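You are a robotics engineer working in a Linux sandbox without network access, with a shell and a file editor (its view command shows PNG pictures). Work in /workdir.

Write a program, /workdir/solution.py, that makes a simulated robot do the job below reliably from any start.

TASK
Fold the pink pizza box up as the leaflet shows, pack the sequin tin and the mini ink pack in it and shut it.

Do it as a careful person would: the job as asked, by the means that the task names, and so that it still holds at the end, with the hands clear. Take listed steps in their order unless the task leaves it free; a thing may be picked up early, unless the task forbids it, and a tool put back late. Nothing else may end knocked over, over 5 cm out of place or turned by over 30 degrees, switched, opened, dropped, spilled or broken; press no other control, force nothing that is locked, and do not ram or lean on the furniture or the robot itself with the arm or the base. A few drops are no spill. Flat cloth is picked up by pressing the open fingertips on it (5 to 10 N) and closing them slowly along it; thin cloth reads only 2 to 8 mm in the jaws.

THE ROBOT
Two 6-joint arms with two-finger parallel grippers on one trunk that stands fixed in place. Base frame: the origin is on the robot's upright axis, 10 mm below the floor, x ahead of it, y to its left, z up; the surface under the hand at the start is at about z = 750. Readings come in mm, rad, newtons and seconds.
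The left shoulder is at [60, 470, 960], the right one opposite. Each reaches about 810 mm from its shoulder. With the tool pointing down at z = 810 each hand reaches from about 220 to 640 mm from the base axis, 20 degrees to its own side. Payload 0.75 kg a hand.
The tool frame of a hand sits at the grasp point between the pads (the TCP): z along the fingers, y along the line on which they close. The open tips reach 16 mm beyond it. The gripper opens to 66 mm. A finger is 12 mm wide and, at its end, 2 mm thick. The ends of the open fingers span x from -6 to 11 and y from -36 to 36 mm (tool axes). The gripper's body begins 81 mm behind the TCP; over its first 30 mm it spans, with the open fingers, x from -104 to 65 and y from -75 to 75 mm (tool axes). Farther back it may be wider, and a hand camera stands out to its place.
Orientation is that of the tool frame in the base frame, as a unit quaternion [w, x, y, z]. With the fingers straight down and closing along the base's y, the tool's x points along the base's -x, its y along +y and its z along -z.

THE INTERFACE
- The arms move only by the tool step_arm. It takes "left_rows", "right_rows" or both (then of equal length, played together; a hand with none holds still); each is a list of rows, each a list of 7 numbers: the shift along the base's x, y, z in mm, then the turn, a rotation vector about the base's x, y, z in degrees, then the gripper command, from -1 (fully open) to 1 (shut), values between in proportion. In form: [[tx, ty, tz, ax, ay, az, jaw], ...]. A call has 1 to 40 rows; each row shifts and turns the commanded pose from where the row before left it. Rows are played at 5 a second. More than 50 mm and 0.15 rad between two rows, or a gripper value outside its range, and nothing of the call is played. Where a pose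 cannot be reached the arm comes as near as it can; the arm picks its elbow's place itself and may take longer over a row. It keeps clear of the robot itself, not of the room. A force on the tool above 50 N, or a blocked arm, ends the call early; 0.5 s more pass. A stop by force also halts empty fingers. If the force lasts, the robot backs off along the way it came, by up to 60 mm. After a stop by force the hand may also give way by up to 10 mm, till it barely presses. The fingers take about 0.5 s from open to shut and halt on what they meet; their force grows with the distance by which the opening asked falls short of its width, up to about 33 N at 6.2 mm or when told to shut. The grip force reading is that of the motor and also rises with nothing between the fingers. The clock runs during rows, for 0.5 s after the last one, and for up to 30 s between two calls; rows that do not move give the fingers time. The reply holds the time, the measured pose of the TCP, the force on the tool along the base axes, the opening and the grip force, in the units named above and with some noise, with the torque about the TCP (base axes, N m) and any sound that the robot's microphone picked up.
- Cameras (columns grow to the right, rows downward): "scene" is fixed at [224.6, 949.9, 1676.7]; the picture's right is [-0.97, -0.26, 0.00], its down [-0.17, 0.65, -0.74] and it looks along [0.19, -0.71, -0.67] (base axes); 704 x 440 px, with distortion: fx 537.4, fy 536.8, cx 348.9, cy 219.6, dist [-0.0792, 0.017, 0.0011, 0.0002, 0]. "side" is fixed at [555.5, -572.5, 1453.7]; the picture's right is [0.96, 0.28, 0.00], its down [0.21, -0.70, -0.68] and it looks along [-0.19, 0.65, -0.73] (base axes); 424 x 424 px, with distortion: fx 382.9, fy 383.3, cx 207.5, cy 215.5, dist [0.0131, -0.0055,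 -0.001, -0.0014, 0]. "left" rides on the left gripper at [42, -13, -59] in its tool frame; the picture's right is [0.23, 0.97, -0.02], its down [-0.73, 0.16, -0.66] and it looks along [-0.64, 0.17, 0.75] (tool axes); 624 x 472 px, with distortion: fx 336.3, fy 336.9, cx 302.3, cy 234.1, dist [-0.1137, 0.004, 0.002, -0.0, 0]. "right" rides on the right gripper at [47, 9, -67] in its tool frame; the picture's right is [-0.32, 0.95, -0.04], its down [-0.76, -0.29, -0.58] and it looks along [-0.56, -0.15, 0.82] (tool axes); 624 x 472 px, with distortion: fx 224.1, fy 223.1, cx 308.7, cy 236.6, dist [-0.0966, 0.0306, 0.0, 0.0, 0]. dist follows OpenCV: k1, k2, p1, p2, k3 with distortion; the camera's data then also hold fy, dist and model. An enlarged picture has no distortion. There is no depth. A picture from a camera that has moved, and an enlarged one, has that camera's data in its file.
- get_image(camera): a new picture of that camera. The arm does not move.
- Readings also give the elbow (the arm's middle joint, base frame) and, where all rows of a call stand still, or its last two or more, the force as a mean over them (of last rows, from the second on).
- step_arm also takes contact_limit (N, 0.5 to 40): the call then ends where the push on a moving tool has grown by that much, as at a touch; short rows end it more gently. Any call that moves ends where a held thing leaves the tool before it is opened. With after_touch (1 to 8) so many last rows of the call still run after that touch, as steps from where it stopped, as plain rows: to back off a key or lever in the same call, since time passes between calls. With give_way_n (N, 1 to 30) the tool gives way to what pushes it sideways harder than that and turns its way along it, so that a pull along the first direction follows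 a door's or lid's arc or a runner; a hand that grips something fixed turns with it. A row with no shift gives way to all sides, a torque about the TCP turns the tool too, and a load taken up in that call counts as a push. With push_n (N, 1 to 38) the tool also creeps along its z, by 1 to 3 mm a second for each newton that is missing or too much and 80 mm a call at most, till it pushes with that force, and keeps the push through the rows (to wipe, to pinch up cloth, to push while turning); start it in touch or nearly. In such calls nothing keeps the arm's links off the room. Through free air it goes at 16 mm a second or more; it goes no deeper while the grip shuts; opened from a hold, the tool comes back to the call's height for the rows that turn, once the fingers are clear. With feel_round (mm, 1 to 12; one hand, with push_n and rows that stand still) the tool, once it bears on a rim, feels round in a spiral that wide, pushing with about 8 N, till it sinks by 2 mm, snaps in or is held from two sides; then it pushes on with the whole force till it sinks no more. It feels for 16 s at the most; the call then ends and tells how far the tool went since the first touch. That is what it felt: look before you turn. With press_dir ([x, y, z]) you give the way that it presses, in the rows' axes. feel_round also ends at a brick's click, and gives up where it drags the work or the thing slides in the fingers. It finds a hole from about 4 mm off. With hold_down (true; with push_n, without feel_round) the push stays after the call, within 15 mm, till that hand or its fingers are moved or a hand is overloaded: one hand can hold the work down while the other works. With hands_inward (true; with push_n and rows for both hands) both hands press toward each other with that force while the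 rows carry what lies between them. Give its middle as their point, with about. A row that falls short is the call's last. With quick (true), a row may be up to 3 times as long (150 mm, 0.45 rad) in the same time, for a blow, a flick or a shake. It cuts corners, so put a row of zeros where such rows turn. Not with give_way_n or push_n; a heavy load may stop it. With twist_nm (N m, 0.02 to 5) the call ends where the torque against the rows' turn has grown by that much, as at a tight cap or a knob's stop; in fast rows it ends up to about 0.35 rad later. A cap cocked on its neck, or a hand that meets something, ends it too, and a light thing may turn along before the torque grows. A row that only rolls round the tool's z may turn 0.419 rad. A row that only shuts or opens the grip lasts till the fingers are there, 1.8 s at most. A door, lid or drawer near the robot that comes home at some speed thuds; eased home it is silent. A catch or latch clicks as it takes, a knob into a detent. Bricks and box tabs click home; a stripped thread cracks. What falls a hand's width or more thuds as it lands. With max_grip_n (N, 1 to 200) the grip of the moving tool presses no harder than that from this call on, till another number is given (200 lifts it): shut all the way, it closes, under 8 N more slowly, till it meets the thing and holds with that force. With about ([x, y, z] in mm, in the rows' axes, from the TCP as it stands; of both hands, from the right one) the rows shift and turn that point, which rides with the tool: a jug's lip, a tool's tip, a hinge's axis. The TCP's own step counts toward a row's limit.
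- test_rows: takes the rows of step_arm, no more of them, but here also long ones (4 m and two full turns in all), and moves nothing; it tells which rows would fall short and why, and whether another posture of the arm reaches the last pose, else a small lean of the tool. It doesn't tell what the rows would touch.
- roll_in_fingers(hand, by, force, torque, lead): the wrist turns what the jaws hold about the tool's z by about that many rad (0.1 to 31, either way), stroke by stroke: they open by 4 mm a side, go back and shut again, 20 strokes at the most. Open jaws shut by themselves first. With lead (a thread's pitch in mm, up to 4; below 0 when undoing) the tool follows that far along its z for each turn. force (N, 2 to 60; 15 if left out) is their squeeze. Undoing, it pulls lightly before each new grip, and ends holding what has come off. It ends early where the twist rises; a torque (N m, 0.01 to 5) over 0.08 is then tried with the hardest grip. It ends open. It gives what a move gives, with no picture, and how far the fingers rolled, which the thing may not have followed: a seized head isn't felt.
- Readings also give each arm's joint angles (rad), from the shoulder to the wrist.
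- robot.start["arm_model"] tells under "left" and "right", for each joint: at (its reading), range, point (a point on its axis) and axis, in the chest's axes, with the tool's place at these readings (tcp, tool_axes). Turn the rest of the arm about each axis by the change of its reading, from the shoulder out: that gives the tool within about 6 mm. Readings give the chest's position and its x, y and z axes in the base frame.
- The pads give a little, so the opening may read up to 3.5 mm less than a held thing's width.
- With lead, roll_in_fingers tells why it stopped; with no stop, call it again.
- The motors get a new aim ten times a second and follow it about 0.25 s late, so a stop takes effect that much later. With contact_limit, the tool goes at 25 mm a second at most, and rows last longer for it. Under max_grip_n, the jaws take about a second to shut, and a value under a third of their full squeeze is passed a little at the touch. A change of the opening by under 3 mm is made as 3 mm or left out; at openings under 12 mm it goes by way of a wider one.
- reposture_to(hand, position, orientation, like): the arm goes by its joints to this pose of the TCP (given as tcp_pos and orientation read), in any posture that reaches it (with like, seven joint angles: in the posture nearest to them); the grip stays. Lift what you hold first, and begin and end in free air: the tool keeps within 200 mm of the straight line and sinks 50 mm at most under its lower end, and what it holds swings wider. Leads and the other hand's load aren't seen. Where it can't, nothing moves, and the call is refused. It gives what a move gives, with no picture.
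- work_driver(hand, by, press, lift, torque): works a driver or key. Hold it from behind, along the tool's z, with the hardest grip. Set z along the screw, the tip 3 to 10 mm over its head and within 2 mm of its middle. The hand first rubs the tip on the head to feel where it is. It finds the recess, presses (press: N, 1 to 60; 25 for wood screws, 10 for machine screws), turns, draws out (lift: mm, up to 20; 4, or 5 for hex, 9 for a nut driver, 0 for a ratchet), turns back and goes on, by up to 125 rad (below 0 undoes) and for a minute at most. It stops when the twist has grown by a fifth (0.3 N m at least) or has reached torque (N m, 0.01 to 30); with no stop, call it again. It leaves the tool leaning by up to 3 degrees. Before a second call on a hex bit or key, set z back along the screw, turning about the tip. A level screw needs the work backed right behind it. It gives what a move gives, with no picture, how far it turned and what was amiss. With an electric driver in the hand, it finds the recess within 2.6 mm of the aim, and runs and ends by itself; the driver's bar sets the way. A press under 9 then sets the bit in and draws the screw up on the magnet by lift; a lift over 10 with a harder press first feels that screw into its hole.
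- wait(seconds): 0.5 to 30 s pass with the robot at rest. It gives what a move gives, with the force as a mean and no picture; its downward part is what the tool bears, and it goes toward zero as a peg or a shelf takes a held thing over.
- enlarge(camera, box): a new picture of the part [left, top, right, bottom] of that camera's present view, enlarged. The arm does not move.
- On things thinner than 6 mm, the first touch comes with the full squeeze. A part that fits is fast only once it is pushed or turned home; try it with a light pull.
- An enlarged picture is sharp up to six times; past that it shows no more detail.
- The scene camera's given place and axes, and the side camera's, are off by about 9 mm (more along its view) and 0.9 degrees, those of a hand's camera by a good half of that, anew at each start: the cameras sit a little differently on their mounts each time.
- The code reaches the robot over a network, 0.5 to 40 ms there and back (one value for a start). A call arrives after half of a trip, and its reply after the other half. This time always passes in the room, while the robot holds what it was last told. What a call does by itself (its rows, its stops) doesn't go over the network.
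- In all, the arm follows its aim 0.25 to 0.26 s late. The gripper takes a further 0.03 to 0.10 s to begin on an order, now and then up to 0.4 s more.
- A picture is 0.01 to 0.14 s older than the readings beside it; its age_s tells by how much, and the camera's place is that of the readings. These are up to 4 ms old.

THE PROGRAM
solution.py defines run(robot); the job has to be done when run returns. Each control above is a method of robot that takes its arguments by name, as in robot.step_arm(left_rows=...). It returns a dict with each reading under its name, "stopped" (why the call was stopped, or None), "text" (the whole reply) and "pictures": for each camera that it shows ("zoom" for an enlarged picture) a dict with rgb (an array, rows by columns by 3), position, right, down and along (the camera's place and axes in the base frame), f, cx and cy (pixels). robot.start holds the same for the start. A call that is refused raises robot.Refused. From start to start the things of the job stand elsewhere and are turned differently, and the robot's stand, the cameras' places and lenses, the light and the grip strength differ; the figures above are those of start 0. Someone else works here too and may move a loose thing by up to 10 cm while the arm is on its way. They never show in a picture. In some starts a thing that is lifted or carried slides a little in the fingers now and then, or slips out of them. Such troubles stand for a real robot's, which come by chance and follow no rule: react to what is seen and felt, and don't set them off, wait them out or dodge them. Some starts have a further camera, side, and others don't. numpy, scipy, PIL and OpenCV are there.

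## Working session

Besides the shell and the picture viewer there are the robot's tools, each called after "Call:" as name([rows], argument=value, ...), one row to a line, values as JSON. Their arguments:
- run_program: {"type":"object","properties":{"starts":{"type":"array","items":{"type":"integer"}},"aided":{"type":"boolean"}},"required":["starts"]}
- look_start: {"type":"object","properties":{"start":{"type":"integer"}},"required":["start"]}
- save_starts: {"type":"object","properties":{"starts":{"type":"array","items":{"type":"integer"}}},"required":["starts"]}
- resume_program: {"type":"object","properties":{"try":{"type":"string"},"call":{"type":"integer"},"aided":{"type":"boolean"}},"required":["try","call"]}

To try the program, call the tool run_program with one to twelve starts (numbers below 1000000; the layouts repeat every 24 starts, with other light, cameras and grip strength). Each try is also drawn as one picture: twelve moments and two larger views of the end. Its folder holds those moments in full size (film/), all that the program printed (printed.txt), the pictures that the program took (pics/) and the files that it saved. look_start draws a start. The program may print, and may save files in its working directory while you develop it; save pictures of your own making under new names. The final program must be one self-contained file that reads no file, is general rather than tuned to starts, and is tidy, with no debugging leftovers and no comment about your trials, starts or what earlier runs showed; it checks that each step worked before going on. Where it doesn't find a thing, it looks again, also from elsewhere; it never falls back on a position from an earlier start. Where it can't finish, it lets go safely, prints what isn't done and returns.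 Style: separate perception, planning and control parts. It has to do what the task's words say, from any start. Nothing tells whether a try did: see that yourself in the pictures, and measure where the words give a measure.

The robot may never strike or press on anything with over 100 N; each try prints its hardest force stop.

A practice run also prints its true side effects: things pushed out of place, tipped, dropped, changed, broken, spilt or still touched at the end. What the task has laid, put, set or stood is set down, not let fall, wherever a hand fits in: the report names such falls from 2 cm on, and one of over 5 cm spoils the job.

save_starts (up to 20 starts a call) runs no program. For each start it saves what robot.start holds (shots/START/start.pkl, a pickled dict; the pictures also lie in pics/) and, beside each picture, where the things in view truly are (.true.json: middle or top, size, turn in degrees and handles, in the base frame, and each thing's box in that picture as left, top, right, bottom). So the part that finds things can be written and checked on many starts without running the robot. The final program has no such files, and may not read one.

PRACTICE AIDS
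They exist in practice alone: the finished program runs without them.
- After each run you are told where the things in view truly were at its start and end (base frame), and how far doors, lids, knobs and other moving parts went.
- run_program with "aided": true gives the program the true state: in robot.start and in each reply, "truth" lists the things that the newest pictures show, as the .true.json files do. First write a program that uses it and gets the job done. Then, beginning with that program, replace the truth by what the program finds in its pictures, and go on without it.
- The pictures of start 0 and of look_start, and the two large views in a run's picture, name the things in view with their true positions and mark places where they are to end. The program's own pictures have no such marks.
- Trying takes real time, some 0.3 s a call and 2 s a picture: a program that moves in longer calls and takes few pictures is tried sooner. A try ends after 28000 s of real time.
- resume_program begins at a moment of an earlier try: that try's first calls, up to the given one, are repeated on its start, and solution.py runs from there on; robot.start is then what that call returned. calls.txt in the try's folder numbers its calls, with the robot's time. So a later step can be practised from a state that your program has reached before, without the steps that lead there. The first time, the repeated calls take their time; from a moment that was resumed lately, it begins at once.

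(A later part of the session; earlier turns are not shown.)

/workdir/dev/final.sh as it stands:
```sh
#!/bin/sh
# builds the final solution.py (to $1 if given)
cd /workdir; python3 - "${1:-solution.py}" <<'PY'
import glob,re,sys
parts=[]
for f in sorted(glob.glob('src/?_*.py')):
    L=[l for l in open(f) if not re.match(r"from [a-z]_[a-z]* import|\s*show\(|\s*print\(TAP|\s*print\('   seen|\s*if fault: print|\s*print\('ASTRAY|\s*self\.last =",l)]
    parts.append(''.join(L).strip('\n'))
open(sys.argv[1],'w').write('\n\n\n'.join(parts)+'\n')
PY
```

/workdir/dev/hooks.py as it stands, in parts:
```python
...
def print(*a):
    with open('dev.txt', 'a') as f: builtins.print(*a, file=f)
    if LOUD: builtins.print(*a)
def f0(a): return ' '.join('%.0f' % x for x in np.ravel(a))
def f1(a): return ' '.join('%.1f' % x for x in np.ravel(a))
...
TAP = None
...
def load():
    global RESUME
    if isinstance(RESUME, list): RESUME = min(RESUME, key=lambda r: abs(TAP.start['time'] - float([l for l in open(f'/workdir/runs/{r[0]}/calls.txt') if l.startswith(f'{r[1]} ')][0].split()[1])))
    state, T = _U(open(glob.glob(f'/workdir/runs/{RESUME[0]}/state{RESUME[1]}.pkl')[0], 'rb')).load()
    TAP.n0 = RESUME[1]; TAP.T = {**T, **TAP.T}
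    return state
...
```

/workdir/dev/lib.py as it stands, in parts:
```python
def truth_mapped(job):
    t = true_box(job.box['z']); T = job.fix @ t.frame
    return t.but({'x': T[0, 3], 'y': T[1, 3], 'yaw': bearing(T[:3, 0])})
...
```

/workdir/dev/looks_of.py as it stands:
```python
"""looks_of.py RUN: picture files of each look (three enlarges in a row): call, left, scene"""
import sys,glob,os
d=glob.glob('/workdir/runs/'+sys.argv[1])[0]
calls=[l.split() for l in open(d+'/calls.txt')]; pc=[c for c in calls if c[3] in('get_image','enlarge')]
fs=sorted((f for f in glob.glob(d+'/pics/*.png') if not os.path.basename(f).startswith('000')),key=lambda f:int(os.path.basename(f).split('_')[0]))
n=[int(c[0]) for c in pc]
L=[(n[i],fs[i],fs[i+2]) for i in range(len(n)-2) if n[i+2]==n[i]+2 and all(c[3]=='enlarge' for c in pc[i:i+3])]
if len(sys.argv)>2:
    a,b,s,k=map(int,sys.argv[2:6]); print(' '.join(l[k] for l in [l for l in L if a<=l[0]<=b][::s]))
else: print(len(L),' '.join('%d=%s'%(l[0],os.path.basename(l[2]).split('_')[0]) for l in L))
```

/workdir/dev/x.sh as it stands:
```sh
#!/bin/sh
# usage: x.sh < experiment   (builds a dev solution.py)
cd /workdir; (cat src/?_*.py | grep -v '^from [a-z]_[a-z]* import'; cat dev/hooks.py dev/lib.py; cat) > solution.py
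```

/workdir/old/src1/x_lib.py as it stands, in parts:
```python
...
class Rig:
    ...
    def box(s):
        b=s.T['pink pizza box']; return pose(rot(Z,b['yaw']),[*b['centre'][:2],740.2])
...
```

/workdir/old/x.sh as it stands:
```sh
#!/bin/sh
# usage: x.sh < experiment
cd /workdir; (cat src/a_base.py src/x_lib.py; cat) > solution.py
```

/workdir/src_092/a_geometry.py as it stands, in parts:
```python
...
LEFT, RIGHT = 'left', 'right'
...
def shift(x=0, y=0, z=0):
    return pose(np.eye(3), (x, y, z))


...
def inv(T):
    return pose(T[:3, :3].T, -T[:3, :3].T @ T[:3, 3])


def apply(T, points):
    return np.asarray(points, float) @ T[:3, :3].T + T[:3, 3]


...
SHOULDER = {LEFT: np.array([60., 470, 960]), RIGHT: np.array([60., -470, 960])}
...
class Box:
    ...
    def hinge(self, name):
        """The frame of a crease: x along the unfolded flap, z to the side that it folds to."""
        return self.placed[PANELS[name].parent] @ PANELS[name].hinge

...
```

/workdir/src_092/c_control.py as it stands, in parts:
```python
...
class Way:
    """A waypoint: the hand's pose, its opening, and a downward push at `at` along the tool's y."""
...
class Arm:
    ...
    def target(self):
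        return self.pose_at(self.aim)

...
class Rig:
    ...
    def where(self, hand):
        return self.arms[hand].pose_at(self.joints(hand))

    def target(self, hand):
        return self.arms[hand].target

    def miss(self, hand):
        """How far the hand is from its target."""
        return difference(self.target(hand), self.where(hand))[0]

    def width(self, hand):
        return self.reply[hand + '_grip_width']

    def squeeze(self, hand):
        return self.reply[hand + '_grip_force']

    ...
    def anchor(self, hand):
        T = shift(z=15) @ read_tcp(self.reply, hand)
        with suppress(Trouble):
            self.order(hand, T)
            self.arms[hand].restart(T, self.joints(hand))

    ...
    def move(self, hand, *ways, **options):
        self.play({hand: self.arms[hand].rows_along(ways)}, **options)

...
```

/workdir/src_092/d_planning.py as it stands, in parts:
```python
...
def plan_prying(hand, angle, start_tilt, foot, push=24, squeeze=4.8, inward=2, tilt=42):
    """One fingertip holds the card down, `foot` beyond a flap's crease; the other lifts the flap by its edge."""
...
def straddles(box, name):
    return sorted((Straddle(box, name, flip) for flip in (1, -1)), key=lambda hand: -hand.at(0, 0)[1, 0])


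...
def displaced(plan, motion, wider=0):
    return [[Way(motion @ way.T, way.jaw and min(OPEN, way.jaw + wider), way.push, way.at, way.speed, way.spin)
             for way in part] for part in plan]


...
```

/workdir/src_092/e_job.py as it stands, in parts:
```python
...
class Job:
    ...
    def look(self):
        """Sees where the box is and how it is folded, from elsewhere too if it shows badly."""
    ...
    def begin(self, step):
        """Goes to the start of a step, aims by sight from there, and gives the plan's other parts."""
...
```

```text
truly, at the end (base frame, mm): pink pizza box middle [349.0, 114.0, 734.0], turned -8.0 degrees; sequin tin middle [382.0, 116.0, 744.0], turned 39.0 degrees; pink pizza box inside top [349.0, 115.0, 735.0], turned -8.0 degrees; mini ink pack middle [318.0, 121.0, 744.0], turned -97.0 degrees; small project board middle [349.0, -252.0, 737.0], turned -116.0 degrees; pink pizza box back wall middle [359.0, 178.0, 760.0], turned to 87.8 degrees (shut 90.0, open 0.0); pink pizza box left back ear middle [306.0, 183.0, 760.0], turned to 89.5 degrees (shut 90.0, open 0.0); pink pizza box lid middle [350.0, 119.0, 783.0], turned to 95.0 degrees (shut 90.0, open 0.0); pink pizza box right back ear middle [411.0, 168.0, 760.0], turned to 89.5 degrees (shut 90.0, open 0.0); pink pizza box left lid wing middle [273.0, 128.0, 763.0], turned to 90.4 degrees (shut 90.0, open 0.0); pink pizza box wall top middle [340.0, 52.0, 786.0], turned to 95.6 degrees (shut 90.0, open 0.0); pink pizza box left side middle [269.0, 125.0, 760.0], turned to 89.8 degrees (shut 90.0, open 0.0); grey tub middle [621.0, -311.0, 773.0], turned -97.0 degrees; tea towel middle [624.0, -329.0, 760.0], its own corners [[605.0, -285.0, 738.0], [714.0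, -303.0, 744.0], [728.0, -366.0, 817.0], [527.0, -432.0, 745.0]], 23% lying open; pink pizza box right lid wing middle [426.0, 105.0, 763.0], turned to 89.5 degrees (shut 90.0, open 0.0); pink pizza box front wall middle [340.0, 49.0, 760.0], turned to 89.5 degrees (shut 90.0, open 0.0)
truly, parts that move: pink pizza box left side turns from 90 (shut) to 0 (open) degrees: -0 at the start, -0 to 135.2 on the way, 89.8 at the end; pink pizza box front wall turns from 90 (shut) to 0 (open) degrees: -0 at the start, -1.4 to 90.6 on the way, 89.5 at the end; pink pizza box left front ear turns from 90 (shut) to 0 (open) degrees: -0 at the start, -0.4 to 149 on the way, 89.6 at the end; pink pizza box wall top turns from 90 (shut) to 0 (open) degrees: -0 at the start, -4.5 to 97 on the way, 95.6 at the end; pink pizza box back wall turns from 90 (shut) to 0 (open) degrees: -0 at the start, -0.9 to 90.5 on the way, 87.8 at the end; pink pizza box left back ear turns from 90 (shut) to 0 (open) degrees: 0 at the start, 0 to 147.1 on the way, 89.5 at the end; pink pizza box right front ear turns from 90 (shut) to 0 (open) degrees: -0 at the start, -0.4 to 147.8 on the way, 89.6 at the end; pink pizza box inner wall turns from 90 (shut) to 0 (open) degrees: 0 at the start, -3.1 to 139.9 on the way, 83.7 at the end
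Trying again: the mini ink pack has been moved
The box is folded, packed and shut.

start 276: the program ran to its end; ended at 1493 s after 693 calls; force stops 0; side effects: none; picture: runs/092_start276/film.png
truly, at the start (base frame, mm): pink pizza box middle [423.0, 35.0, 745.0], turned 17.0 degrees; sequin tin middle [403.0, -241.0, 760.0], turned -143.0 degrees; pink pizza box inside top [423.0, 36.0, 746.0], turned 17.0 degrees; mini ink pack middle [312.0, -253.0, 761.0], turned 52.0 degrees; small project board middle [362.0, -254.0, 748.0], turned 74.0 degrees; pink pizza box left back ear middle [294.0, 90.0, 745.0], turned to 0.0 degrees (shut 90.0, open 0.0); pink pizza box left side middle [321.0, 4.0, 745.0], turned to -0.0 degrees (shut 90.0, open 0.0); grey tub middle [673.0, -434.0, 784.0], turned -104.0 degrees; tea towel middle [674.0, -452.0, 771.0], its own corners [[660.0, -407.0, 749.0], [766.0, -438.0, 755.0], [772.0, -503.0, 828.0], [565.0, -542.0, 756.0]], 23% lying open; pink pizza box left lid wing middle [277.0, 180.0, 745.0], turned to 0.0 degrees (shut 90.0, open 0.0); pink pizza box back wall middle [396.0, 122.0, 745.0], turned to -0.0 degrees (shut 90.0, open 0.0); pink pizza box inner wall middle [466.0, -105.0, 745.0], turned to 0.0 degrees (shut 90.0, open 0.0); pink pizza box left front ear middle [348.0, -84.0, 745.0], turned to -0.0 degrees (shut 90.0, open 0.0); pink pizza box lid middle [371.0, 205.0, 745.0], turned to -0.0 degrees (shut 90.0, open 0.0); pink pizza box wall top middle [458.0, -79.0, 745.0], turned to 0.0 degrees (shut 90.0, open 0.0); pink pizza box front wall middle [450.0, -52.0, 745.0], turned to -0.0 degrees (shut 90.0, open 0.0)
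truly, at the end (base frame, mm): pink pizza box middle [374.0, 116.0, 745.0], turned -3.0 degrees; sequin tin middle [405.0, 121.0, 754.0], turned -139.0 degrees; pink pizza box inside top [374.0, 117.0, 746.0], turned -3.0 degrees; mini ink pack middle [342.0, 120.0, 755.0], turned -92.0 degrees; small project board middle [362.0, -254.0, 748.0], turned 74.0 degrees; pink pizza box back wall middle [378.0, 181.0, 771.0], turned to 87.8 degrees (shut 90.0, open 0.0); pink pizza box left back ear middle [324.0, 182.0, 771.0], turned to 89.5 degrees (shut 90.0, open 0.0); pink pizza box right back ear middle [431.0, 175.0, 771.0], turned to 89.5 degrees (shut 90.0, open 0.0); pink pizza box lid middle [374.0, 122.0, 794.0], turned to 95.0 degrees (shut 90.0, open 0.0); pink pizza box wall top middle [370.0, 54.0, 797.0], turned to 96.0 degrees (shut 90.0, open 0.0); pink pizza box front wall middle [370.0, 51.0, 771.0], turned to 89.5 degrees (shut 90.0, open 0.0); pink pizza box left front ear middle [318.0, 57.0, 771.0], turned to 89.6 degrees (shut 90.0, open 0.0); pink pizza box inner wall middle [370.0, 56.0, 771.0], turned to 83.3 degrees (shut 90.0, open 0.0); pink pizza box right front ear middle [422.0, 51.0, 771.0], turned to 89.6 degrees (shut 90.0, open 0.0); pink pizza box lid flap middle [370.0, 60.0, 769.0], turned to 84.7 degrees (shut 90.0, open 0.0); pink pizza box left lid wing middle [297.0, 124.0, 774.0], turned to 91.3 degrees (shut 90.0, open 0.0)
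truly, parts that move: pink pizza box left back ear turns from 90 (shut) to 0 (open) degrees: 0 at the start, -0.7 to 148.3 on the way, 89.5 at the end; pink pizza box left side turns from 90 (shut) to 0 (open) degrees: -0 at the start, -0 to 134.5 on the way, 89.8 at the end; pink pizza box left lid wing turns from 90 (shut) to 0 (open) degrees: 0 at the start, 0 to 153.3 on the way, 91.3 at the end; pink pizza box back wall turns from 90 (shut) to 0 (open) degrees: -0 at the start, -0.7 to 90.5 on the way, 87.8 at the end; pink pizza box inner wall turns from 90 (shut) to 0 (open) degrees: 0 at the start, -0.5 to 125.7 on the way, 83.3 at the end; pink pizza box left front ear turns from 90 (shut) to 0 (open) degrees: -0 at the start, -0.6 to 148.6 on the way, 89.6 at the end; pink pizza box lid turns from 90 (shut) to 0 (open) degrees: -0 at the start, -2.8 to 95 on the way, 95 at the end; pink pizza box wall top turns from 90 (shut) to 0 (open) degrees: 0 at the start, -4.6 to 96.9 on the way, 96 at the end
The box is folded, packed and shut.

start 277: the program ran to its end; ended at 1490 s after 696 calls; force stops 0; side effects: none; picture: runs/092_start277/film.png
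truly, at the start (base frame, mm): pink pizza box middle [347.0, 165.0, 744.0], turned 5.0 degrees; sequin tin middle [397.0, -33.0, 761.0], turned 95.0 degrees; pink pizza box inside top [347.0, 166.0, 745.0], turned 5.0 degrees; mini ink pack middle [448.0, -100.0, 760.0], turned -62.0 degrees; small project board middle [431.0, -85.0, 748.0], turned -137.0 degrees; pink pizza box back wall middle [339.0, 255.0, 744.0], turned to 0.0 degrees (shut 90.0, open 0.0); pink pizza box inner wall middle [360.0, 18.0, 744.0], turned to -0.1 degrees (shut 90.0, open 0.0); pink pizza box right back ear middle [445.0, 264.0, 744.0], turned to 0.0 degrees (shut 90.0, open 0.0); pink pizza box right side middle [453.0, 174.0, 744.0], turned to 0.0 degrees (shut 90.0, open 0.0); pink pizza box wall top middle [357.0, 46.0, 744.0], turned to -0.1 degrees (shut 90.0, open 0.0); pink pizza box lid middle [331.0, 342.0, 744.0], turned to 0.0 degrees (shut 90.0, open 0.0); pink pizza box left back ear middle [233.0, 245.0, 744.0], turned to 0.0 degrees (shut 90.0, open 0.0); pink pizza box left side middle [240.0, 155.0, 744.0], turned to -0.0 degrees (shut 90.0, open 0.0); pink pizza box front wall middle [355.0, 74.0, 744.0], turned to 0.0 degrees (shut 90.0, open 0.0); pink pizza box right lid wing middle [428.0, 354.0, 744.0], turned to 0.0 degrees (shut 90.0, open 0.0); pink pizza box left front ear middle [249.0, 64.0, 744.0], turned to -0.0 degrees (shut 90.0, open 0.0)
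truly, at the end (base frame, mm): pink pizza box middle [335.0, 117.0, 744.0], turned -1.0 degrees; sequin tin middle [367.0, 122.0, 753.0], turned 83.0 degrees; pink pizza box inside top [335.0, 118.0, 745.0], turned -1.0 degrees; mini ink pack middle [305.0, 121.0, 753.0], turned -91.0 degrees; purple dotty washi roll middle [448.0, -379.0, 750.0], turned -11.0 degrees; small project board middle [428.0, -88.0, 747.0], turned -139.0 degrees; pink pizza box back wall middle [336.0, 183.0, 770.0], turned to 87.8 degrees (shut 90.0, open 0.0); pink pizza box right back ear middle [389.0, 179.0, 769.0], turned to 89.5 degrees (shut 90.0, open 0.0); pink pizza box lid middle [335.0, 123.0, 793.0], turned to 95.0 degrees (shut 90.0, open 0.0); pink pizza box left back ear middle [283.0, 180.0, 770.0], turned to 89.5 degrees (shut 90.0, open 0.0); teal dotty washi roll middle [550.0, -425.0, 750.0], turned -121.0 degrees; pizza box leaflet middle [624.0, 344.0, 875.0], turned -79.0 degrees; pink pizza box wall top middle [334.0, 54.0, 795.0], turned to 95.9 degrees (shut 90.0, open 0.0); pink pizza box right lid wing middle [412.0, 119.0, 773.0], turned to 91.3 degrees (shut 90.0, open 0.0); pink pizza box right side middle [416.0, 116.0, 770.0], turned to 90.5 degrees (shut 90.0, open 0.0); pink pizza box left lid wing middle [258.0, 121.0, 773.0], turned to 91.2 degrees (shut 90.0, open 0.0)
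truly, parts that move: pink pizza box back wall turns from 90 (shut) to 0 (open) degrees: 0 at the start, -1.2 to 90.5 on the way, 87.8 at the end; pink pizza box inner wall turns from 90 (shut) to 0 (open) degrees: -0.1 at the start, -4.1 to 129.9 on the way, 83.4 at the end; pink pizza box right back ear turns from 90 (shut) to 0 (open) degrees: 0 at the start, 0 to 144.7 on the way, 89.5 at the end; pink pizza box right side turns from 90 (shut) to 0 (open) degrees: 0 at the start, 0 to 135.9 on the way, 90.5 at the end; pink pizza box wall top turns from 90 (shut) to 0 (open) degrees: -0.1 at the start, -4.4 to 97 on the way, 95.9 at the end; pink pizza box lid turns from 90 (shut) to 0 (open) degrees: 0 at the start, -2.5 to 95.1 on the way, 95 at the end; pink pizza box left back ear turns from 90 (shut) to 0 (open) degrees: 0 at the start, 0 to 146.4 on the way, 89.5 at the end; pink pizza box left side turns from 90 (shut) to 0 (open) degrees: -0 at the start, -0 to 135.8 on the way, 89.8 at the end
The box is folded, packed and shut.

start 278: the program ran to its end; ended at 1377 s after 648 calls; force stops 0; side effects: none; picture: runs/092_start278/film.png
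truly, at the start (base frame, mm): pink pizza box middle [399.0, 142.0, 736.0], turned 1.0 degrees; sequin tin middle [368.0, -232.0, 751.0], turned -52.0 degrees; pink pizza box inside top [399.0, 144.0, 737.0], turned 1.0 degrees; mini ink pack middle [313.0, -201.0, 751.0], turned -121.0 degrees; small project board middle [340.0, -218.0, 739.0], turned 66.0 degrees; pink pizza box left front ear middle [294.0, 49.0, 736.0], turned to -0.0 degrees (shut 90.0, open 0.0); pink pizza box front wall middle [401.0, 52.0, 736.0], turned to -0.0 degrees (shut 90.0, open 0.0); pink pizza box left side middle [292.0, 140.0, 736.0], turned to -0.0 degrees (shut 90.0, open 0.0); pink pizza box wall top middle [402.0, 23.0, 736.0], turned to -0.0 degrees (shut 90.0, open 0.0); pink pizza box inner wall middle [402.0, -5.0, 736.0], turned to -0.0 degrees (shut 90.0, open 0.0); pink pizza box left back ear middle [291.0, 230.0, 736.0], turned to 0.0 degrees (shut 90.0, open 0.0); pink pizza box back wall middle [398.0, 233.0, 736.0], turned to -0.0 degrees (shut 90.0, open 0.0); pink pizza box right front ear middle [508.0, 53.0, 736.0], turned to -0.0 degrees (shut 90.0, open 0.0); pink pizza box right side middle [506.0, 144.0, 736.0], turned to -0.0 degrees (shut 90.0, open 0.0); grey tub middle [657.0, -260.0, 775.0], turned -92.0 degrees; tea towel middle [662.0, -277.0, 762.0], its own corners [[639.0, -235.0, 740.0], [750.0, -245.0, 746.0], [768.0, -307.0, 819.0], [573.0, -387.0, 747.0]], 23% lying open
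truly, at the end (base frame, mm): pink pizza box middle [362.0, 120.0, 736.0], turned -5.0 degrees; sequin tin middle [392.0, 121.0, 745.0], turned -53.0 degrees; pink pizza box inside top [362.0, 121.0, 737.0], turned -5.0 degrees; mini ink pack middle [331.0, 129.0, 746.0], turned 84.0 degrees; small project board middle [340.0, -218.0, 739.0], turned 66.0 degrees; pink pizza box back wall middle [368.0, 186.0, 762.0], turned to 87.8 degrees (shut 90.0, open 0.0); pink pizza box left back ear middle [315.0, 187.0, 762.0], turned to 89.5 degrees (shut 90.0, open 0.0); pink pizza box lid middle [363.0, 126.0, 785.0], turned to 95.0 degrees (shut 90.0, open 0.0); pink pizza box right back ear middle [421.0, 178.0, 762.0], turned to 89.5 degrees (shut 90.0, open 0.0); pink pizza box left lid wing middle [285.0, 130.0, 765.0], turned to 89.9 degrees (shut 90.0, open 0.0); pink pizza box left side middle [281.0, 127.0, 762.0], turned to 89.8 degrees (shut 90.0, open 0.0); pink pizza box right lid wing middle [440.0, 117.0, 765.0], turned to 89.9 degrees (shut 90.0, open 0.0); pink pizza box wall top middle [357.0, 58.0, 788.0], turned to 95.9 degrees (shut 90.0, open 0.0); pink pizza box right side middle [443.0, 113.0, 762.0], turned to 90.1 degrees (shut 90.0, open 0.0); teal dotty washi roll middle [381.0, -560.0, 743.0], turned -125.0 degrees; pink pizza box front wall middle [356.0, 56.0, 762.0], turned to 89.5 degrees (shut 90.0, open 0.0)
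truly, parts that move: pink pizza box left front ear turns from 90 (shut) to 0 (open) degrees: -0 at the start, -0 to 146.2 on the way, 89.6 at the end; pink pizza box front wall turns from 90 (shut) to 0 (open) degrees: -0 at the start, -2.4 to 90.5 on the way, 89.5 at the end; pink pizza box left side turns from 90 (shut) to 0 (open) degrees: -0 at the start, -0 to 135.1 on the way, 89.8 at the end; pink pizza box wall top turns from 90 (shut) to 0 (open) degrees: -0 at the start, -4.1 to 97.1 on the way, 95.9 at the end; pink pizza box inner wall turns from 90 (shut) to 0 (open) degrees: -0 at the start, -5.2 to 131.4 on the way, 83.3 at the end; pink pizza box left back ear turns from 90 (shut) to 0 (open) degrees: 0 at the start, -0.5 to 147.4 on the way, 89.5 at the end; pink pizza box back wall turns from 90 (shut) to 0 (open) degrees: -0 at the start, -1.2 to 90.5 on the way, 87.8 at the end; pink pizza box right front ear turns from 90 (shut) to 0 (open) degrees: -0 at the start, -1.4 to 150 on the way, 89.6 at the end
Trying again: the mini ink pack has been moved
The box is folded, packed and shut.

start 279: the program ran to its end; ended at 1463 s after 684 calls; force stops 0; side effects: none; picture: runs/092_start279/film.png
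truly, at the start (base frame, mm): pink pizza box middle [326.0, 93.0, 738.0], turned -26.0 degrees; sequin tin middle [308.0, -245.0, 752.0], turned 22.0 degrees; pink pizza box inside top [326.0, 94.0, 739.0], turned -26.0 degrees; mini ink pack middle [380.0, -286.0, 753.0], turned -137.0 degrees; small project board middle [361.0, -273.0, 741.0], turned -105.0 degrees; teal dotty washi roll middle [393.0, -496.0, 744.0], turned -119.0 degrees; tea towel middle [640.0, -257.0, 763.0], its own corners [[618.0, -215.0, 741.0], [728.0, -226.0, 748.0], [746.0, -288.0, 821.0], [550.0, -366.0, 749.0]], 23% lying open; grey tub middle [636.0, -240.0, 777.0], turned -93.0 degrees; pink pizza box front wall middle [285.0, 12.0, 738.0], turned to -0.0 degrees (shut 90.0, open 0.0); purple dotty washi roll middle [312.0, -526.0, 744.0], turned -22.0 degrees; pink pizza box wall top middle [273.0, -13.0, 738.0], turned to -0.0 degrees (shut 90.0, open 0.0); pink pizza box inner wall middle [260.0, -39.0, 738.0], turned to -0.0 degrees (shut 90.0, open 0.0); pink pizza box left front ear middle [189.0, 59.0, 738.0], turned to -0.0 degrees (shut 90.0, open 0.0); pink pizza box left side middle [230.0, 141.0, 738.0], turned to -0.0 degrees (shut 90.0, open 0.0); pink pizza box right front ear middle [381.0, -36.0, 738.0], turned to -0.0 degrees (shut 90.0, open 0.0); pink pizza box right side middle [422.0, 45.0, 738.0], turned to -0.0 degrees (shut 90.0, open 0.0)
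truly, at the end (base frame, mm): pink pizza box middle [378.0, 141.0, 738.0], turned -3.0 degrees; sequin tin middle [406.0, 146.0, 746.0], turned 22.0 degrees; pink pizza box inside top [378.0, 142.0, 739.0], turned -3.0 degrees; mini ink pack middle [347.0, 151.0, 747.0], turned 87.0 degrees; small project board middle [361.0, -273.0, 741.0], turned -105.0 degrees; teal dotty washi roll middle [393.0, -496.0, 744.0], turned -119.0 degrees; pink pizza box back wall middle [382.0, 206.0, 764.0], turned to 87.8 degrees (shut 90.0, open 0.0); pink pizza box left back ear middle [328.0, 206.0, 763.0], turned to 89.5 degrees (shut 90.0, open 0.0); pink pizza box lid middle [378.0, 146.0, 787.0], turned to 95.0 degrees (shut 90.0, open 0.0); pink pizza box right back ear middle [435.0, 200.0, 763.0], turned to 89.5 degrees (shut 90.0, open 0.0); purple dotty washi roll middle [312.0, -526.0, 744.0], turned -22.0 degrees; pink pizza box left lid wing middle [300.0, 148.0, 767.0], turned to 88.1 degrees (shut 90.0, open 0.0); pink pizza box left side middle [297.0, 145.0, 764.0], turned to 89.8 degrees (shut 90.0, open 0.0); tea towel middle [640.0, -257.0, 763.0], its own corners [[618.0, -215.0, 741.0], [728.0, -226.0, 748.0], [746.0, -288.0, 821.0], [550.0, -366.0, 749.0]], 23% lying open; grey tub middle [636.0, -240.0, 777.0], turned -93.0 degrees; pink pizza box right lid wing middle [456.0, 139.0, 767.0], turned to 88.1 degrees (shut 90.0, open 0.0)
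truly, parts that move: pink pizza box front wall turns from 90 (shut) to 0 (open) degrees: -0 at the start, -2.1 to 90.5 on the way, 89.5 at the end; pink pizza box wall top turns from 90 (shut) to 0 (open) degrees: -0 at the start, -4.2 to 96.9 on the way, 95.9 at the end; pink pizza box inner wall turns from 90 (shut) to 0 (open) degrees: -0 at the start, -3.2 to 129.2 on the way, 83.4 at the end; pink pizza box left front ear turns from 90 (shut) to 0 (open) degrees: -0 at the start, -0 to 148.3 on the way, 89.6 at the end; pink pizza box left side turns from 90 (shut) to 0 (open) degrees: -0 at the start, -0 to 135.8 on the way, 89.8 at the end; pink pizza box right front ear turns from 90 (shut) to 0 (open) degrees: -0 at the start, -0.4 to 149.7 on the way, 89.6 at the end; pink pizza box right side turns from 90 (shut) to 0 (open) degrees: -0 at the start, -0 to 135.8 on the way, 89.8 at the end; pink pizza box left lid wing turns from 90 (shut) to 0 (open) degrees: 0 at the start, 0 to 151.1 on the way, 88.1 at the end
The box is folded, packed and shut.
```

```bash
cd /workdir/dev; python3 looks_of.py 092_start271; printf 'STOP = 1\n' | ./x.sh
```

```text
0 
```

View /workdir/runs/092_start271/film.png

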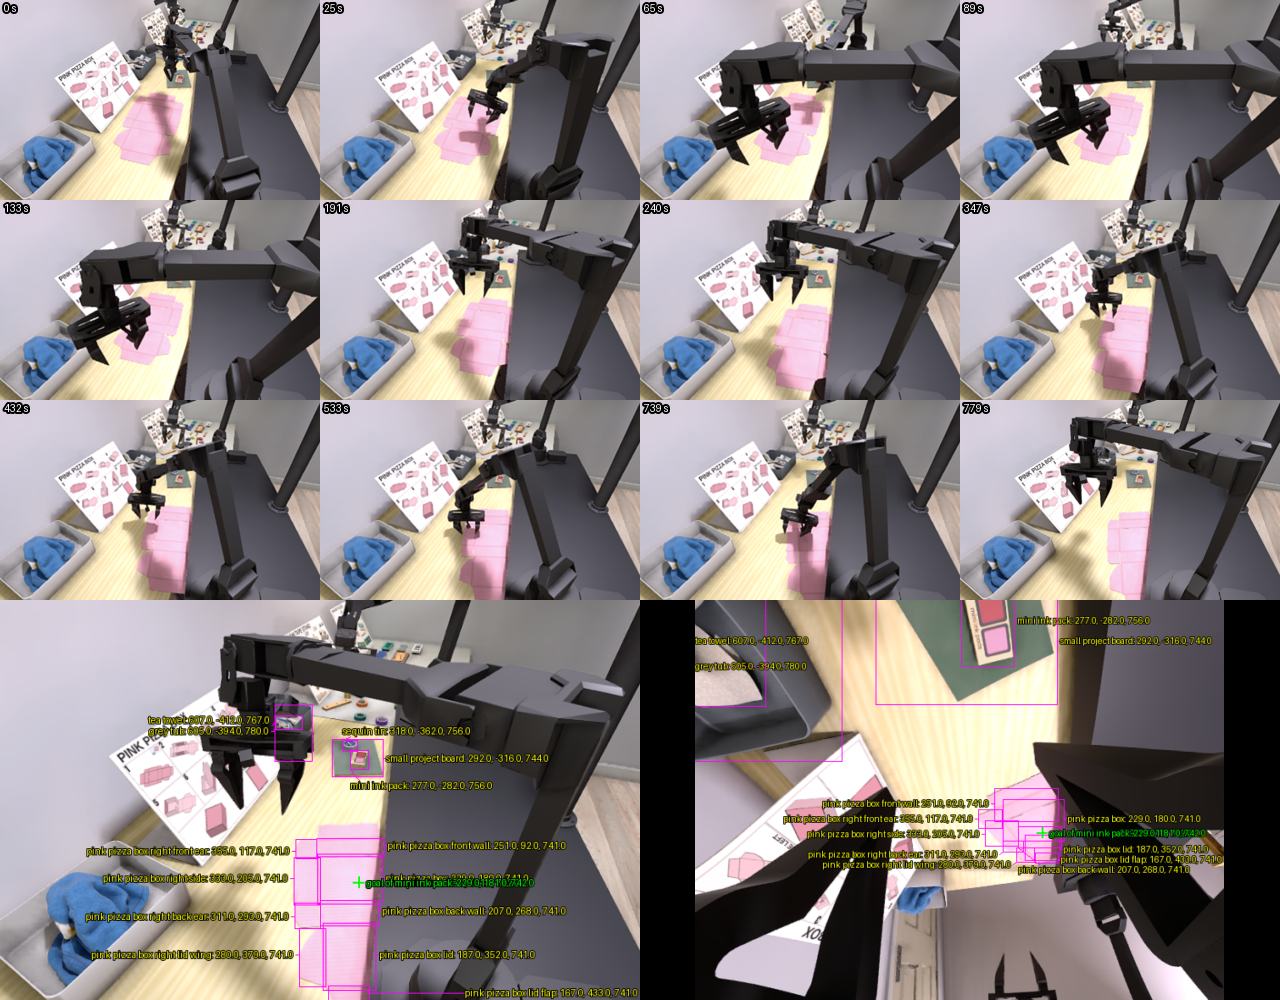

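Call:
run_program(starts=[271], aided=true)

```text
start 271: the program ran to its end; ended at 718 s after 439 calls; force stops 0; side effects: none; picture: runs/093_start271/film.png
truly, at the start (base frame, mm): pink pizza box middle [365.0, 43.0, 741.0], turned -3.0 degrees; sequin tin middle [318.0, -362.0, 756.0], turned -56.0 degrees; pink pizza box inside top [365.0, 45.0, 742.0], turned -3.0 degrees; mini ink pack middle [277.0, -282.0, 756.0], turned 89.0 degrees; pink pizza box left front ear middle [253.0, -42.0, 741.0], turned to -0.0 degrees (shut 90.0, open 0.0); pink pizza box left side middle [258.0, 50.0, 741.0], turned to -0.0 degrees (shut 90.0, open 0.0); pink pizza box front wall middle [359.0, -47.0, 741.0], turned to -0.0 degrees (shut 90.0, open 0.0); pink pizza box wall top middle [358.0, -76.0, 741.0], turned to -0.0 degrees (shut 90.0, open 0.0); pink pizza box inner wall middle [356.0, -103.0, 741.0], turned to 0.0 degrees (shut 90.0, open 0.0); pink pizza box left back ear middle [263.0, 139.0, 741.0], turned to 0.0 degrees (shut 90.0, open 0.0); pink pizza box back wall middle [370.0, 134.0, 741.0], turned to -0.0 degrees (shut 90.0, open 0.0); pink pizza box right front ear middle [466.0, -54.0, 741.0], turned to -0.0 degrees (shut 90.0, open 0.0); pink pizza box right side middle [471.0, 37.0, 741.0], turned to -0.0 degrees (shut 90.0, open 0.0); pink pizza box right back ear middle [476.0, 127.0, 741.0], turned to 0.0 degrees (shut 90.0, open 0.0); pink pizza box left lid wing middle [278.0, 230.0, 741.0], turned to 0.0 degrees (shut 90.0, open 0.0); pink pizza box lid middle [375.0, 221.0, 741.0], turned to 0.0 degrees (shut 90.0, open 0.0)
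truly, at the end (base frame, mm): pink pizza box middle [208.0, 125.0, 741.0], turned 4.0 degrees; sequin tin middle [318.0, -362.0, 756.0], turned -56.0 degrees; pink pizza box inside top [208.0, 127.0, 742.0], turned 4.0 degrees; mini ink pack middle [277.0, -282.0, 756.0], turned 89.0 degrees; small project board middle [292.0, -316.0, 744.0], turned 12.0 degrees; pink pizza box right back ear middle [294.0, 221.0, 764.0], turned to 0.1 degrees (shut 90.0, open 0.0); pink pizza box right lid wing middle [293.0, 313.0, 741.0], turned to 0.0 degrees (shut 90.0, open 0.0); pink pizza box right side middle [300.0, 132.0, 764.0], turned to 64.5 degrees (shut 90.0, open 0.0); pink pizza box lid middle [196.0, 303.0, 741.0], turned to 0.1 degrees (shut 90.0, open 0.0); pink pizza box back wall middle [202.0, 216.0, 741.0], turned to -0.1 degrees (shut 90.0, open 0.0); pink pizza box lid flap middle [191.0, 385.0, 741.0], turned to 0.1 degrees (shut 90.0, open 0.0); pink pizza box right front ear middle [306.0, 40.0, 764.0], turned to -0.0 degrees (shut 90.0, open 0.0); pink pizza box inner wall middle [218.0, -21.0, 741.0], turned to 0.0 degrees (shut 90.0, open 0.0); grey tub middle [605.0, -394.0, 780.0], turned -99.0 degrees; tea towel middle [607.0, -412.0, 767.0], its own corners [[589.0, -368.0, 745.0], [698.0, -390.0, 751.0], [709.0, -454.0, 824.0], [507.0, -512.0, 752.0]], 23% lying open; pink pizza box left lid wing middle [99.0, 299.0, 741.0], turned to 0.1 degrees (shut 90.0, open 0.0)
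truly, parts that move: pink pizza box left front ear turns from 90 (shut) to 0 (open) degrees: -0 at the start, -0 to 1.2 on the way, 0.5 at the end; pink pizza box left side turns from 90 (shut) to 0 (open) degrees: -0 at the start, -0 to -0 on the way, 0 at the end; pink pizza box front wall turns from 90 (shut) to 0 (open) degrees: -0 at the start, -0.2 to 0.5 on the way, 0.1 at the end; pink pizza box wall top turns from 90 (shut) to 0 (open) degrees: -0 at the start, -0 to -0 on the way, -0 at the end; pink pizza box inner wall turns from 90 (shut) to 0 (open) degrees: 0 at the start, 0 to 0 on the way, 0 at the end; pink pizza box left back ear turns from 90 (shut) to 0 (open) degrees: 0 at the start, 0 to 0.1 on the way, 0 at the end; pink pizza box back wall turns from 90 (shut) to 0 (open) degrees: -0 at the start, -1.4 to 0.4 on the way, -0.1 at the end; pink pizza box right front ear turns from 90 (shut) to 0 (open) degrees: -0 at the start, -0.1 to -0 on the way, -0 at the end
FAILED fold_side_walls the right side does not stay up
```

```bash
cd /workdir/dev; ./final.sh; grep -v item ../runs/093_start271/dev.txt | sed 's/ look q/q/;s/| err//' | cut -c1-80 | awk '{printf "%s%s", $0, (/^[0-9]+ q/ ? "\n" : " ; ")}' | cut -c1-210
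```

```text
[73 survey done] ;   move to 290 140 -3 drag m-99 ; 85 q0.93 1s B 330 84 -4    
  move to 290 140 -4 drag m-99 ; 97 q0.94 1s B 328 86 -4    
  move to 289 94 2 shove m-99 ; 109 q0.82 1s B 282 83 -1    
116 pinch -2.4,-1.0 e 2 0 -1 F24 w50.2/7 B 282 83 -1  ; 117 peak e 1 6 -5 F22 w46.1/0 B 280 84 0  ; 125 q0.81 1s B 279 82 -1    
132 pinch -2.7,-1.9 e 3 2 -1 F23 w52.5/2 B 277 83 0  ; 133 peak e -0 4 -3 F20 w49.9/0 B 276 83 0  ; 141 q0.77 1s B 275 83 0    
148 pinch -2.0,-1.9 e 2 -0 -1 F25 w51.6/7 B 275 83 0  ; 149 peak e -1 3 -5 F20 w47.3/0 B 272 85 1  ; 157 q0.78 1s B 272 85 1    
164 pinch -2.3,-1.8 e 3 1 -1 F24 w52.2/8 B 271 85 1  ; 165 peak e -1 3 -4 F19 w47.8/0 B 269 86 2  ; 173 q0.76 1s B 269 85 2    
180 pinch -2.6,-1.3 e 2 2 -1 F23 w50.2/4 B 268 86 2  ; FAULT 181 stopped in row 16 (left hand): the held thing left the tool; the comma ; 184 peak e 0 4 -4 F22 w47.0/0 B 265 87 2  ; 192 q0.77 1s B 265 87 2    
199 pinch -2.9,-2.2 e 3 2 -1 F16 w48.4/6 B 266 87 3  ; 200 peak e 1 6 -5 F19 w47.3/0 B 264 88 3  ; 208 q0.75 1s B 263 87 3    
215 pinch -3.2,-4.4 e 6 2 -1 F23 w50.8/1 B 263 87 3  ; 222 q0.73 1s B 259 87 3    
229 pinch -2.5,-4.4 e 3 2 -1 F16 w53.9/4 B 258 88 3  ; 230 peak e 1 4 -4 F19 w50.5/0 B 257 88 4  ; 238 q0.72 1s B 257 88 4   y-2 
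245 pinch -2.8,-2.7 e 4 1 -1 F19 w50.8/2 B 258 88 4  ; 252 q0.73 1s B 254 89 4   y-2 
259 pinch -2.1,-2.7 e 2 1 -1 F21 w52.8/7 B 254 89 4  ; 260 peak e 0 4 -4 F18 w48.7/0 B 252 90 4  ; 268 q0.73 1s B 252 90 4    
275 pinch -2.4,-1.8 e 3 0 -1 F22 w52.2/7 B 252 90 4  ; 276 peak e -0 4 -4 F19 w48.4/0 B 249 91 5  ; 284 q0.72 1s B 249 91 5   y-3 
  margins 17 36 36 3 ; 291 pinch -2.7,-1.3 e 3 3 -1 F18 w50.5/4 B 248 91 6  ; 292 peak e -0 5 -4 F18 w47.6/0 B 245 93 6 RS3 ; 300 q0.73 1s B 245 93 6   y-2 
  move to 246 115 13 shove m-1 ; 312 q0.70 1s B 237 119 9   y-3 
  move to 290 120 10 drag m-10 ; 324 q0.71 1s B 242 118 9    
  move to 290 120 10 drag m-6 ; 336 q0.71 1s B 245 118 9   y-2 
  margins 9 36 43 -2 ; 343 pinch -3.0,-1.9 e 4 2 -1 F20 w48.4/0 B 246 118 10  ; 350 q0.70 1s B 241 119 9    
  move to 290 120 10 drag m-7 ; 362 q0.72 1s B 249 119 9   y-2 
  margins 15 36 46 2 ; 369 pinch -2.3,-1.9 e 3 1 -1 F22 w51.0/4 B 249 119 9  ; 370 peak e -0 5 -5 F18 w48.1/0 B 245 120 10 RS7 ; 378 q0.70 1s B 245 120 10   y-2 
  margins 8 36 43 -2 ; 385 pinch -2.6,-2.2 e 1 2 -1 F18 w50.5/4 B 243 120 10  ; 386 peak e -1 4 -4 F18 w49.3/0 B 240 121 11 RS48 ; 394 q0.68 1s B 240 121 10 RS20  y-3 
  margins 1 38 -8 ; 401 crease right side e 1 -1 3 F11 w0.9/33 B 240 121 10 t1 RS99 ; 413 q0.63 3s B 239 123 10 RS57  y-3 
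  margins 2 -7 ; 419 left hand out of reach, approached as far as the arm can row 28 (row 28: the ; FAULT 419 left hand out of reach, approached as far as the arm can ; Trying again: left hand out of reach, app
  margins -26 -39 ; Trying again: the left hand has no room for its work ; 439 q0.62 1s B 208 125 4    
FAILED fold_side_walls the right side does not stay up ; 
```

```bash
cd /workdir/dev; grep -h -A1 pinch ../runs/091_start265/dev.txt | grep -v '^--' | cut -c1-70 | paste - - | head -12;  echo; grep -h -A1 pinch ../runs/091_start{248,112}/dev.txt | grep -v '^--' | cut -c1-70 | paste - - | head -6
cat > qlib.py <<'E'
def at_state(run, state, call):
    global RESUME
    RESUME = (run, state); job, _ = load(); TAP.n0 = call; job.rig.reply = TAP.start
    for h in SHOULDER: job.rig.anchor(h)
    TAP.get_image(camera='scene'); job.box = truth_mapped(job); job.look(); job.space.slips = 4
    return job
def tips(job, name):
    H = inv(job.box.hinge(name)); T = H @ job.rig.where(LEFT); w = job.rig.width(LEFT)
    p = sorted((apply(T, s * w / 2 * Y) for s in (1, -1)), key=lambda p: p[0])
    F = H[:3, :3] @ job.rig.reply['left_force']
    return 'in %s out %s w%.1f/%.0f F %s %.1f B%s' % (f1(p[0]), f1(p[1][[0, 2]]), w, job.rig.squeeze(LEFT), f0(F), TAP.T[name]['now'], f0(TAP.T['pink pizza box']['centre'][:2]))
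def traced_pry(job, name, stance=(-2.4, -1), **k):
    rig, outward = job.rig, job.box.hinge(name)[:3, 0]
    touch, *parts = job.begin((LEFT, [plan_prying(h, job.box[name], *stance, **k) for h in straddles(job.box, name)]))
    print('--', stance, k); print('air  ', tips(job, name))
    rig.move(LEFT, *touch); miss = rig.miss(LEFT) * [1, 1, 0]; print('touch', tips(job, name))
    pinch, lift, leave, away = displaced(parts, shift(*miss), -miss @ outward)
    rig.move(LEFT, *pinch[:2]); print('press', tips(job, name))
    rig.move(LEFT, *pinch[2:]); print('pinch', tips(job, name), 'jaw %.1f' % pinch[-1].jaw)
    for i in range(0, 14, 2):
        rig.move(LEFT, *lift[i:i + 2]); print('  %2d ' % i, tips(job, name))
        if rig.squeeze(LEFT) < 1: break
    rig.move(LEFT, Way(shift(z=6) @ rig.target(LEFT))); rig.move(LEFT, Way(shift(z=3) @ rig.target(LEFT), 62), *away)
    job.expected[name] = job.box[name]; job.look()
E
(cat qlib.py; cat <<'E'
def main(robot):
    job = at_state('093_start271', 73, 109)
    traced_pry(job, 'right side'); traced_pry(job, 'right side', (-1.6, -1))
E
) | ./x.sh
```

```text
156 pinch -2.4,-1.0 e 2 1 -1 F19 w51.0/10 B 361 216 37 	157 peak e 2 0 -3 F21 w49.1/10 B 361 216 37 RS44
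223 pinch -2.4,-1.0 e 5 -2 -1 F32 w48.0/4 B 424 257 20 	224 peak e 4 -1 -4 F28 w44.5/0 B 424 256 20 
239 pinch -2.7,-3.4 e 7 0 0 F31 w52.6/2 B 426 257 20 	246  look q0.82 2s B 426 257 20  | err  
253 pinch -2.0,-3.4 e 4 -1 0 F30 w50.4/1 B 426 257 20 	254 peak e 4 -1 -5 F26 w47.5/0 B 426 257 20 
269 pinch -1.3,-3.4 e 3 -1 0 F28 w55.2/13 B 426 257 20 	270 peak e 0 -1 -4 F23 w49.1/0 B 426 257 20 
285 pinch -1.6,-0.9 e 3 -1 -0 F29 w49.8/9 B 426 257 20 	286 peak e 1 -1 -5 F26 w44.7/0 B 426 257 20 
301 pinch -1.9,-2.0 e 3 -2 -0 F28 w51.2/9 B 428 257 20 	302 peak e 3 -1 -3 F29 w49.3/3 B 428 257 20 LS43
437 pinch -2.4,-1.0 e 3 1 0 F24 w47.5/8 B 368 282 5 	438 peak e 1 -4 -4 F20 w42.7/0 B 368 282 5 LFE96
453 pinch -2.7,-2.3 e 4 -1 0 F23 w49.7/6 B 369 283 5 	454 peak e 1 -1 -1 F23 w48.6/2 B 369 286 5 WT9 IW35

112 pinch -2.4,-1.0 e 4 -1 0 F30 w51.9/10 B 431 161 -19 	113 peak e 3 -1 -2 F33 w50.3/11 B 431 161 -19 LS46
168 pinch -2.4,-1.0 e 3 0 0 F24 w51.1/5 B 406 334 4 	169 peak e -2 1 -2 F19 w49.9/2 B 401 334 5 RS44
112 pinch -2.4,-1.0 e 3 -1 2 F22 w49.5/10 B 275 172 -34 	113 peak e -2 0 -2 F22 w44.6/0 B 271 174 -33 
140 pinch -2.7,-2.4 e 4 1 2 F22 w50.6/0 B 289 210 -28 	147  look q0.83 1s B 286 213 -28  | err  
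154 pinch -2.0,-2.4 e 2 -0 2 F23 w50.4/9 B 288 212 -28 	155 peak e -2 1 -1 F22 w49.0/9 B 285 214 -27 RS48
210 pinch -2.4,-1.0 e 7 -0 2 F35 w49.0/3 B 426 218 19 	217  look q0.89 2s B 430 224 18  | err  
```

Call:
resume_program(try="093_start271", call=109, aided=true)

```text
start 271: the program ran to its end; ended at 241 s after 51 calls; force stops 0; side effects: none; picture: runs/094_start271/film.png
truly, at the start (base frame, mm): pink pizza box middle [365.0, 43.0, 741.0], turned -3.0 degrees; sequin tin middle [318.0, -362.0, 756.0], turned -56.0 degrees; pink pizza box inside top [365.0, 45.0, 742.0], turned -3.0 degrees; mini ink pack middle [277.0, -282.0, 756.0], turned 89.0 degrees; pink pizza box left front ear middle [253.0, -42.0, 741.0], turned to -0.0 degrees (shut 90.0, open 0.0); pink pizza box left side middle [258.0, 50.0, 741.0], turned to -0.0 degrees (shut 90.0, open 0.0); pink pizza box front wall middle [359.0, -47.0, 741.0], turned to -0.0 degrees (shut 90.0, open 0.0); pink pizza box wall top middle [358.0, -76.0, 741.0], turned to -0.0 degrees (shut 90.0, open 0.0); pink pizza box inner wall middle [356.0, -103.0, 741.0], turned to 0.0 degrees (shut 90.0, open 0.0); pink pizza box left back ear middle [263.0, 139.0, 741.0], turned to 0.0 degrees (shut 90.0, open 0.0); pink pizza box back wall middle [370.0, 134.0, 741.0], turned to -0.0 degrees (shut 90.0, open 0.0); pink pizza box right front ear middle [466.0, -54.0, 741.0], turned to -0.0 degrees (shut 90.0, open 0.0); pink pizza box right side middle [471.0, 37.0, 741.0], turned to -0.0 degrees (shut 90.0, open 0.0); pink pizza box right back ear middle [476.0, 127.0, 741.0], turned to 0.0 degrees (shut 90.0, open 0.0); pink pizza box left lid wing middle [278.0, 230.0,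 741.0], turned to 0.0 degrees (shut 90.0, open 0.0); pink pizza box lid middle [375.0, 221.0, 741.0], turned to 0.0 degrees (shut 90.0, open 0.0)
truly, at the end (base frame, mm): pink pizza box middle [276.0, 85.0, 741.0], turned 0.0 degrees; sequin tin middle [318.0, -362.0, 756.0], turned -56.0 degrees; pink pizza box inside top [276.0, 86.0, 742.0], turned 0.0 degrees; mini ink pack middle [277.0, -282.0, 756.0], turned 89.0 degrees; small project board middle [292.0, -316.0, 744.0], turned 12.0 degrees; pink pizza box lid middle [276.0, 263.0, 741.0], turned to -0.0 degrees (shut 90.0, open 0.0); pink pizza box right lid wing middle [373.0, 266.0, 741.0], turned to 0.0 degrees (shut 90.0, open 0.0); pink pizza box back wall middle [276.0, 176.0, 741.0], turned to 0.0 degrees (shut 90.0, open 0.0); pink pizza box right back ear middle [383.0, 175.0, 741.0], turned to 0.0 degrees (shut 90.0, open 0.0); pink pizza box lid flap middle [276.0, 346.0, 741.0], turned to 0.0 degrees (shut 90.0, open 0.0); pink pizza box left lid wing middle [179.0, 266.0, 741.0], turned to 0.1 degrees (shut 90.0, open 0.0); pink pizza box left back ear middle [169.0, 175.0, 741.0], turned to 0.0 degrees (shut 90.0, open 0.0); pink pizza box right side middle [383.0, 85.0, 741.0], turned to 0.0 degrees (shut 90.0, open 0.0); pink pizza box inner wall middle [276.0, -62.0, 741.0], turned to 0.0 degrees (shut 90.0, open 0.0); pink pizza box left side middle [169.0, 85.0, 741.0], turned to 0.0 degrees (shut 90.0, open 0.0); pink pizza box wall top middle [276.0, -34.0, 741.0], turned to 0.0 degrees (shut 90.0, open 0.0)
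truly, parts that move: pink pizza box left front ear turns from 90 (shut) to 0 (open) degrees: -0 at the start, -0 to -0 on the way, 0 at the end; pink pizza box left side turns from 90 (shut) to 0 (open) degrees: -0 at the start, -0 to -0 on the way, 0 at the end; pink pizza box front wall turns from 90 (shut) to 0 (open) degrees: -0 at the start, -0 to 0.1 on the way, 0.1 at the end; pink pizza box wall top turns from 90 (shut) to 0 (open) degrees: -0 at the start, -0 to -0 on the way, 0 at the end; pink pizza box inner wall turns from 90 (shut) to 0 (open) degrees: 0 at the start, 0 to 0 on the way, 0 at the end; pink pizza box left back ear turns from 90 (shut) to 0 (open) degrees: 0 at the start, 0 to 0 on the way, 0 at the end; pink pizza box back wall turns from 90 (shut) to 0 (open) degrees: -0 at the start, -0 to -0 on the way, 0 at the end; pink pizza box right front ear turns from 90 (shut) to 0 (open) degrees: -0 at the start, -0 to 0.1 on the way, 0.1 at the end
```

```bash
cd /workdir; cat $(ls -d runs/094*)/dev.txt | cut -c1-120
```

```text
117  look q0.82 1s B 282 83 -1  | err  
-- (-2.4, -1) {}
air   in -1.6 -2.3 6.2 out 54.8 3.7 w56.5/0 F 3 -4 4 -0.0 B282 83
touch in -1.1 -1.1 -0.2 out 54.8 -2.3 w56.0/0 F -4 -0 11 -0.0 B282 83
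press in -0.5 -0.2 -0.9 out 55.7 -2.7 w56.3/0 F 8 -11 24 0.0 B282 83
pinch in -0.5 0.6 -0.6 out 50.5 -2.3 w51.0/3 F 13 -13 15 0.0 B280 84 jaw 49.7
   0  in -1.0 1.1 -1.3 out 50.0 -2.6 w51.0/2 F 12 -12 16 0.4 B280 84
   2  in -1.5 0.6 -0.4 out 49.4 -1.5 w51.0/3 F 12 -13 15 0.8 B280 84
   4  in -0.7 0.8 -0.4 out 50.3 -0.6 w51.0/2 F 11 -13 15 1.6 B280 84
   6  in -0.9 1.2 -0.7 out 50.1 -0.7 w51.0/3 F 10 -10 17 1.9 B280 84
   8  in -1.3 1.1 -0.7 out 49.7 0.0 w51.0/3 F 12 -13 14 2.8 B280 84
  10  in -1.0 0.6 -0.1 out 49.9 2.7 w51.0/2 F 12 -13 15 4.9 B280 84
  12  in -1.3 1.8 -0.5 out 49.2 6.1 w51.0/2 F 10 -12 14 9.3 B279 84
140  look q0.78 1s B 279 84 0  | err  
-- (-1.6, -1) {}
air   in -0.8 -1.3 7.5 out 56.2 5.8 w57.1/0 F 2 -3 4 0.0 B279 84
touch in -1.5 -0.5 -0.3 out 55.5 -2.0 w57.1/0 F 3 -5 7 0.0 B279 84
press in -1.3 -0.5 -0.9 out 55.5 -2.4 w56.8/0 F 7 -9 24 0.0 B279 84
pinch in 0.0 1.0 -0.9 out 50.2 -1.9 w50.2/4 F 10 -11 15 0.0 B277 85 jaw 49.2
   0  in -0.4 1.6 -1.0 out 49.8 -1.7 w50.2/5 F 11 -13 16 0.0 B277 85
   2  in -0.3 1.6 -1.1 out 49.9 -1.6 w50.2/5 F 10 -11 16 0.0 B277 85
   4  in -0.2 1.5 -0.4 out 49.4 -0.2 w49.6/2 F 10 -12 15 0.0 B277 85
   6  in -0.2 1.7 -1.0 out 47.9 0.3 w48.1/0 F 10 -14 15 0.0 B277 85
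160  look q0.80 2s B 276 85 0  | err  
```

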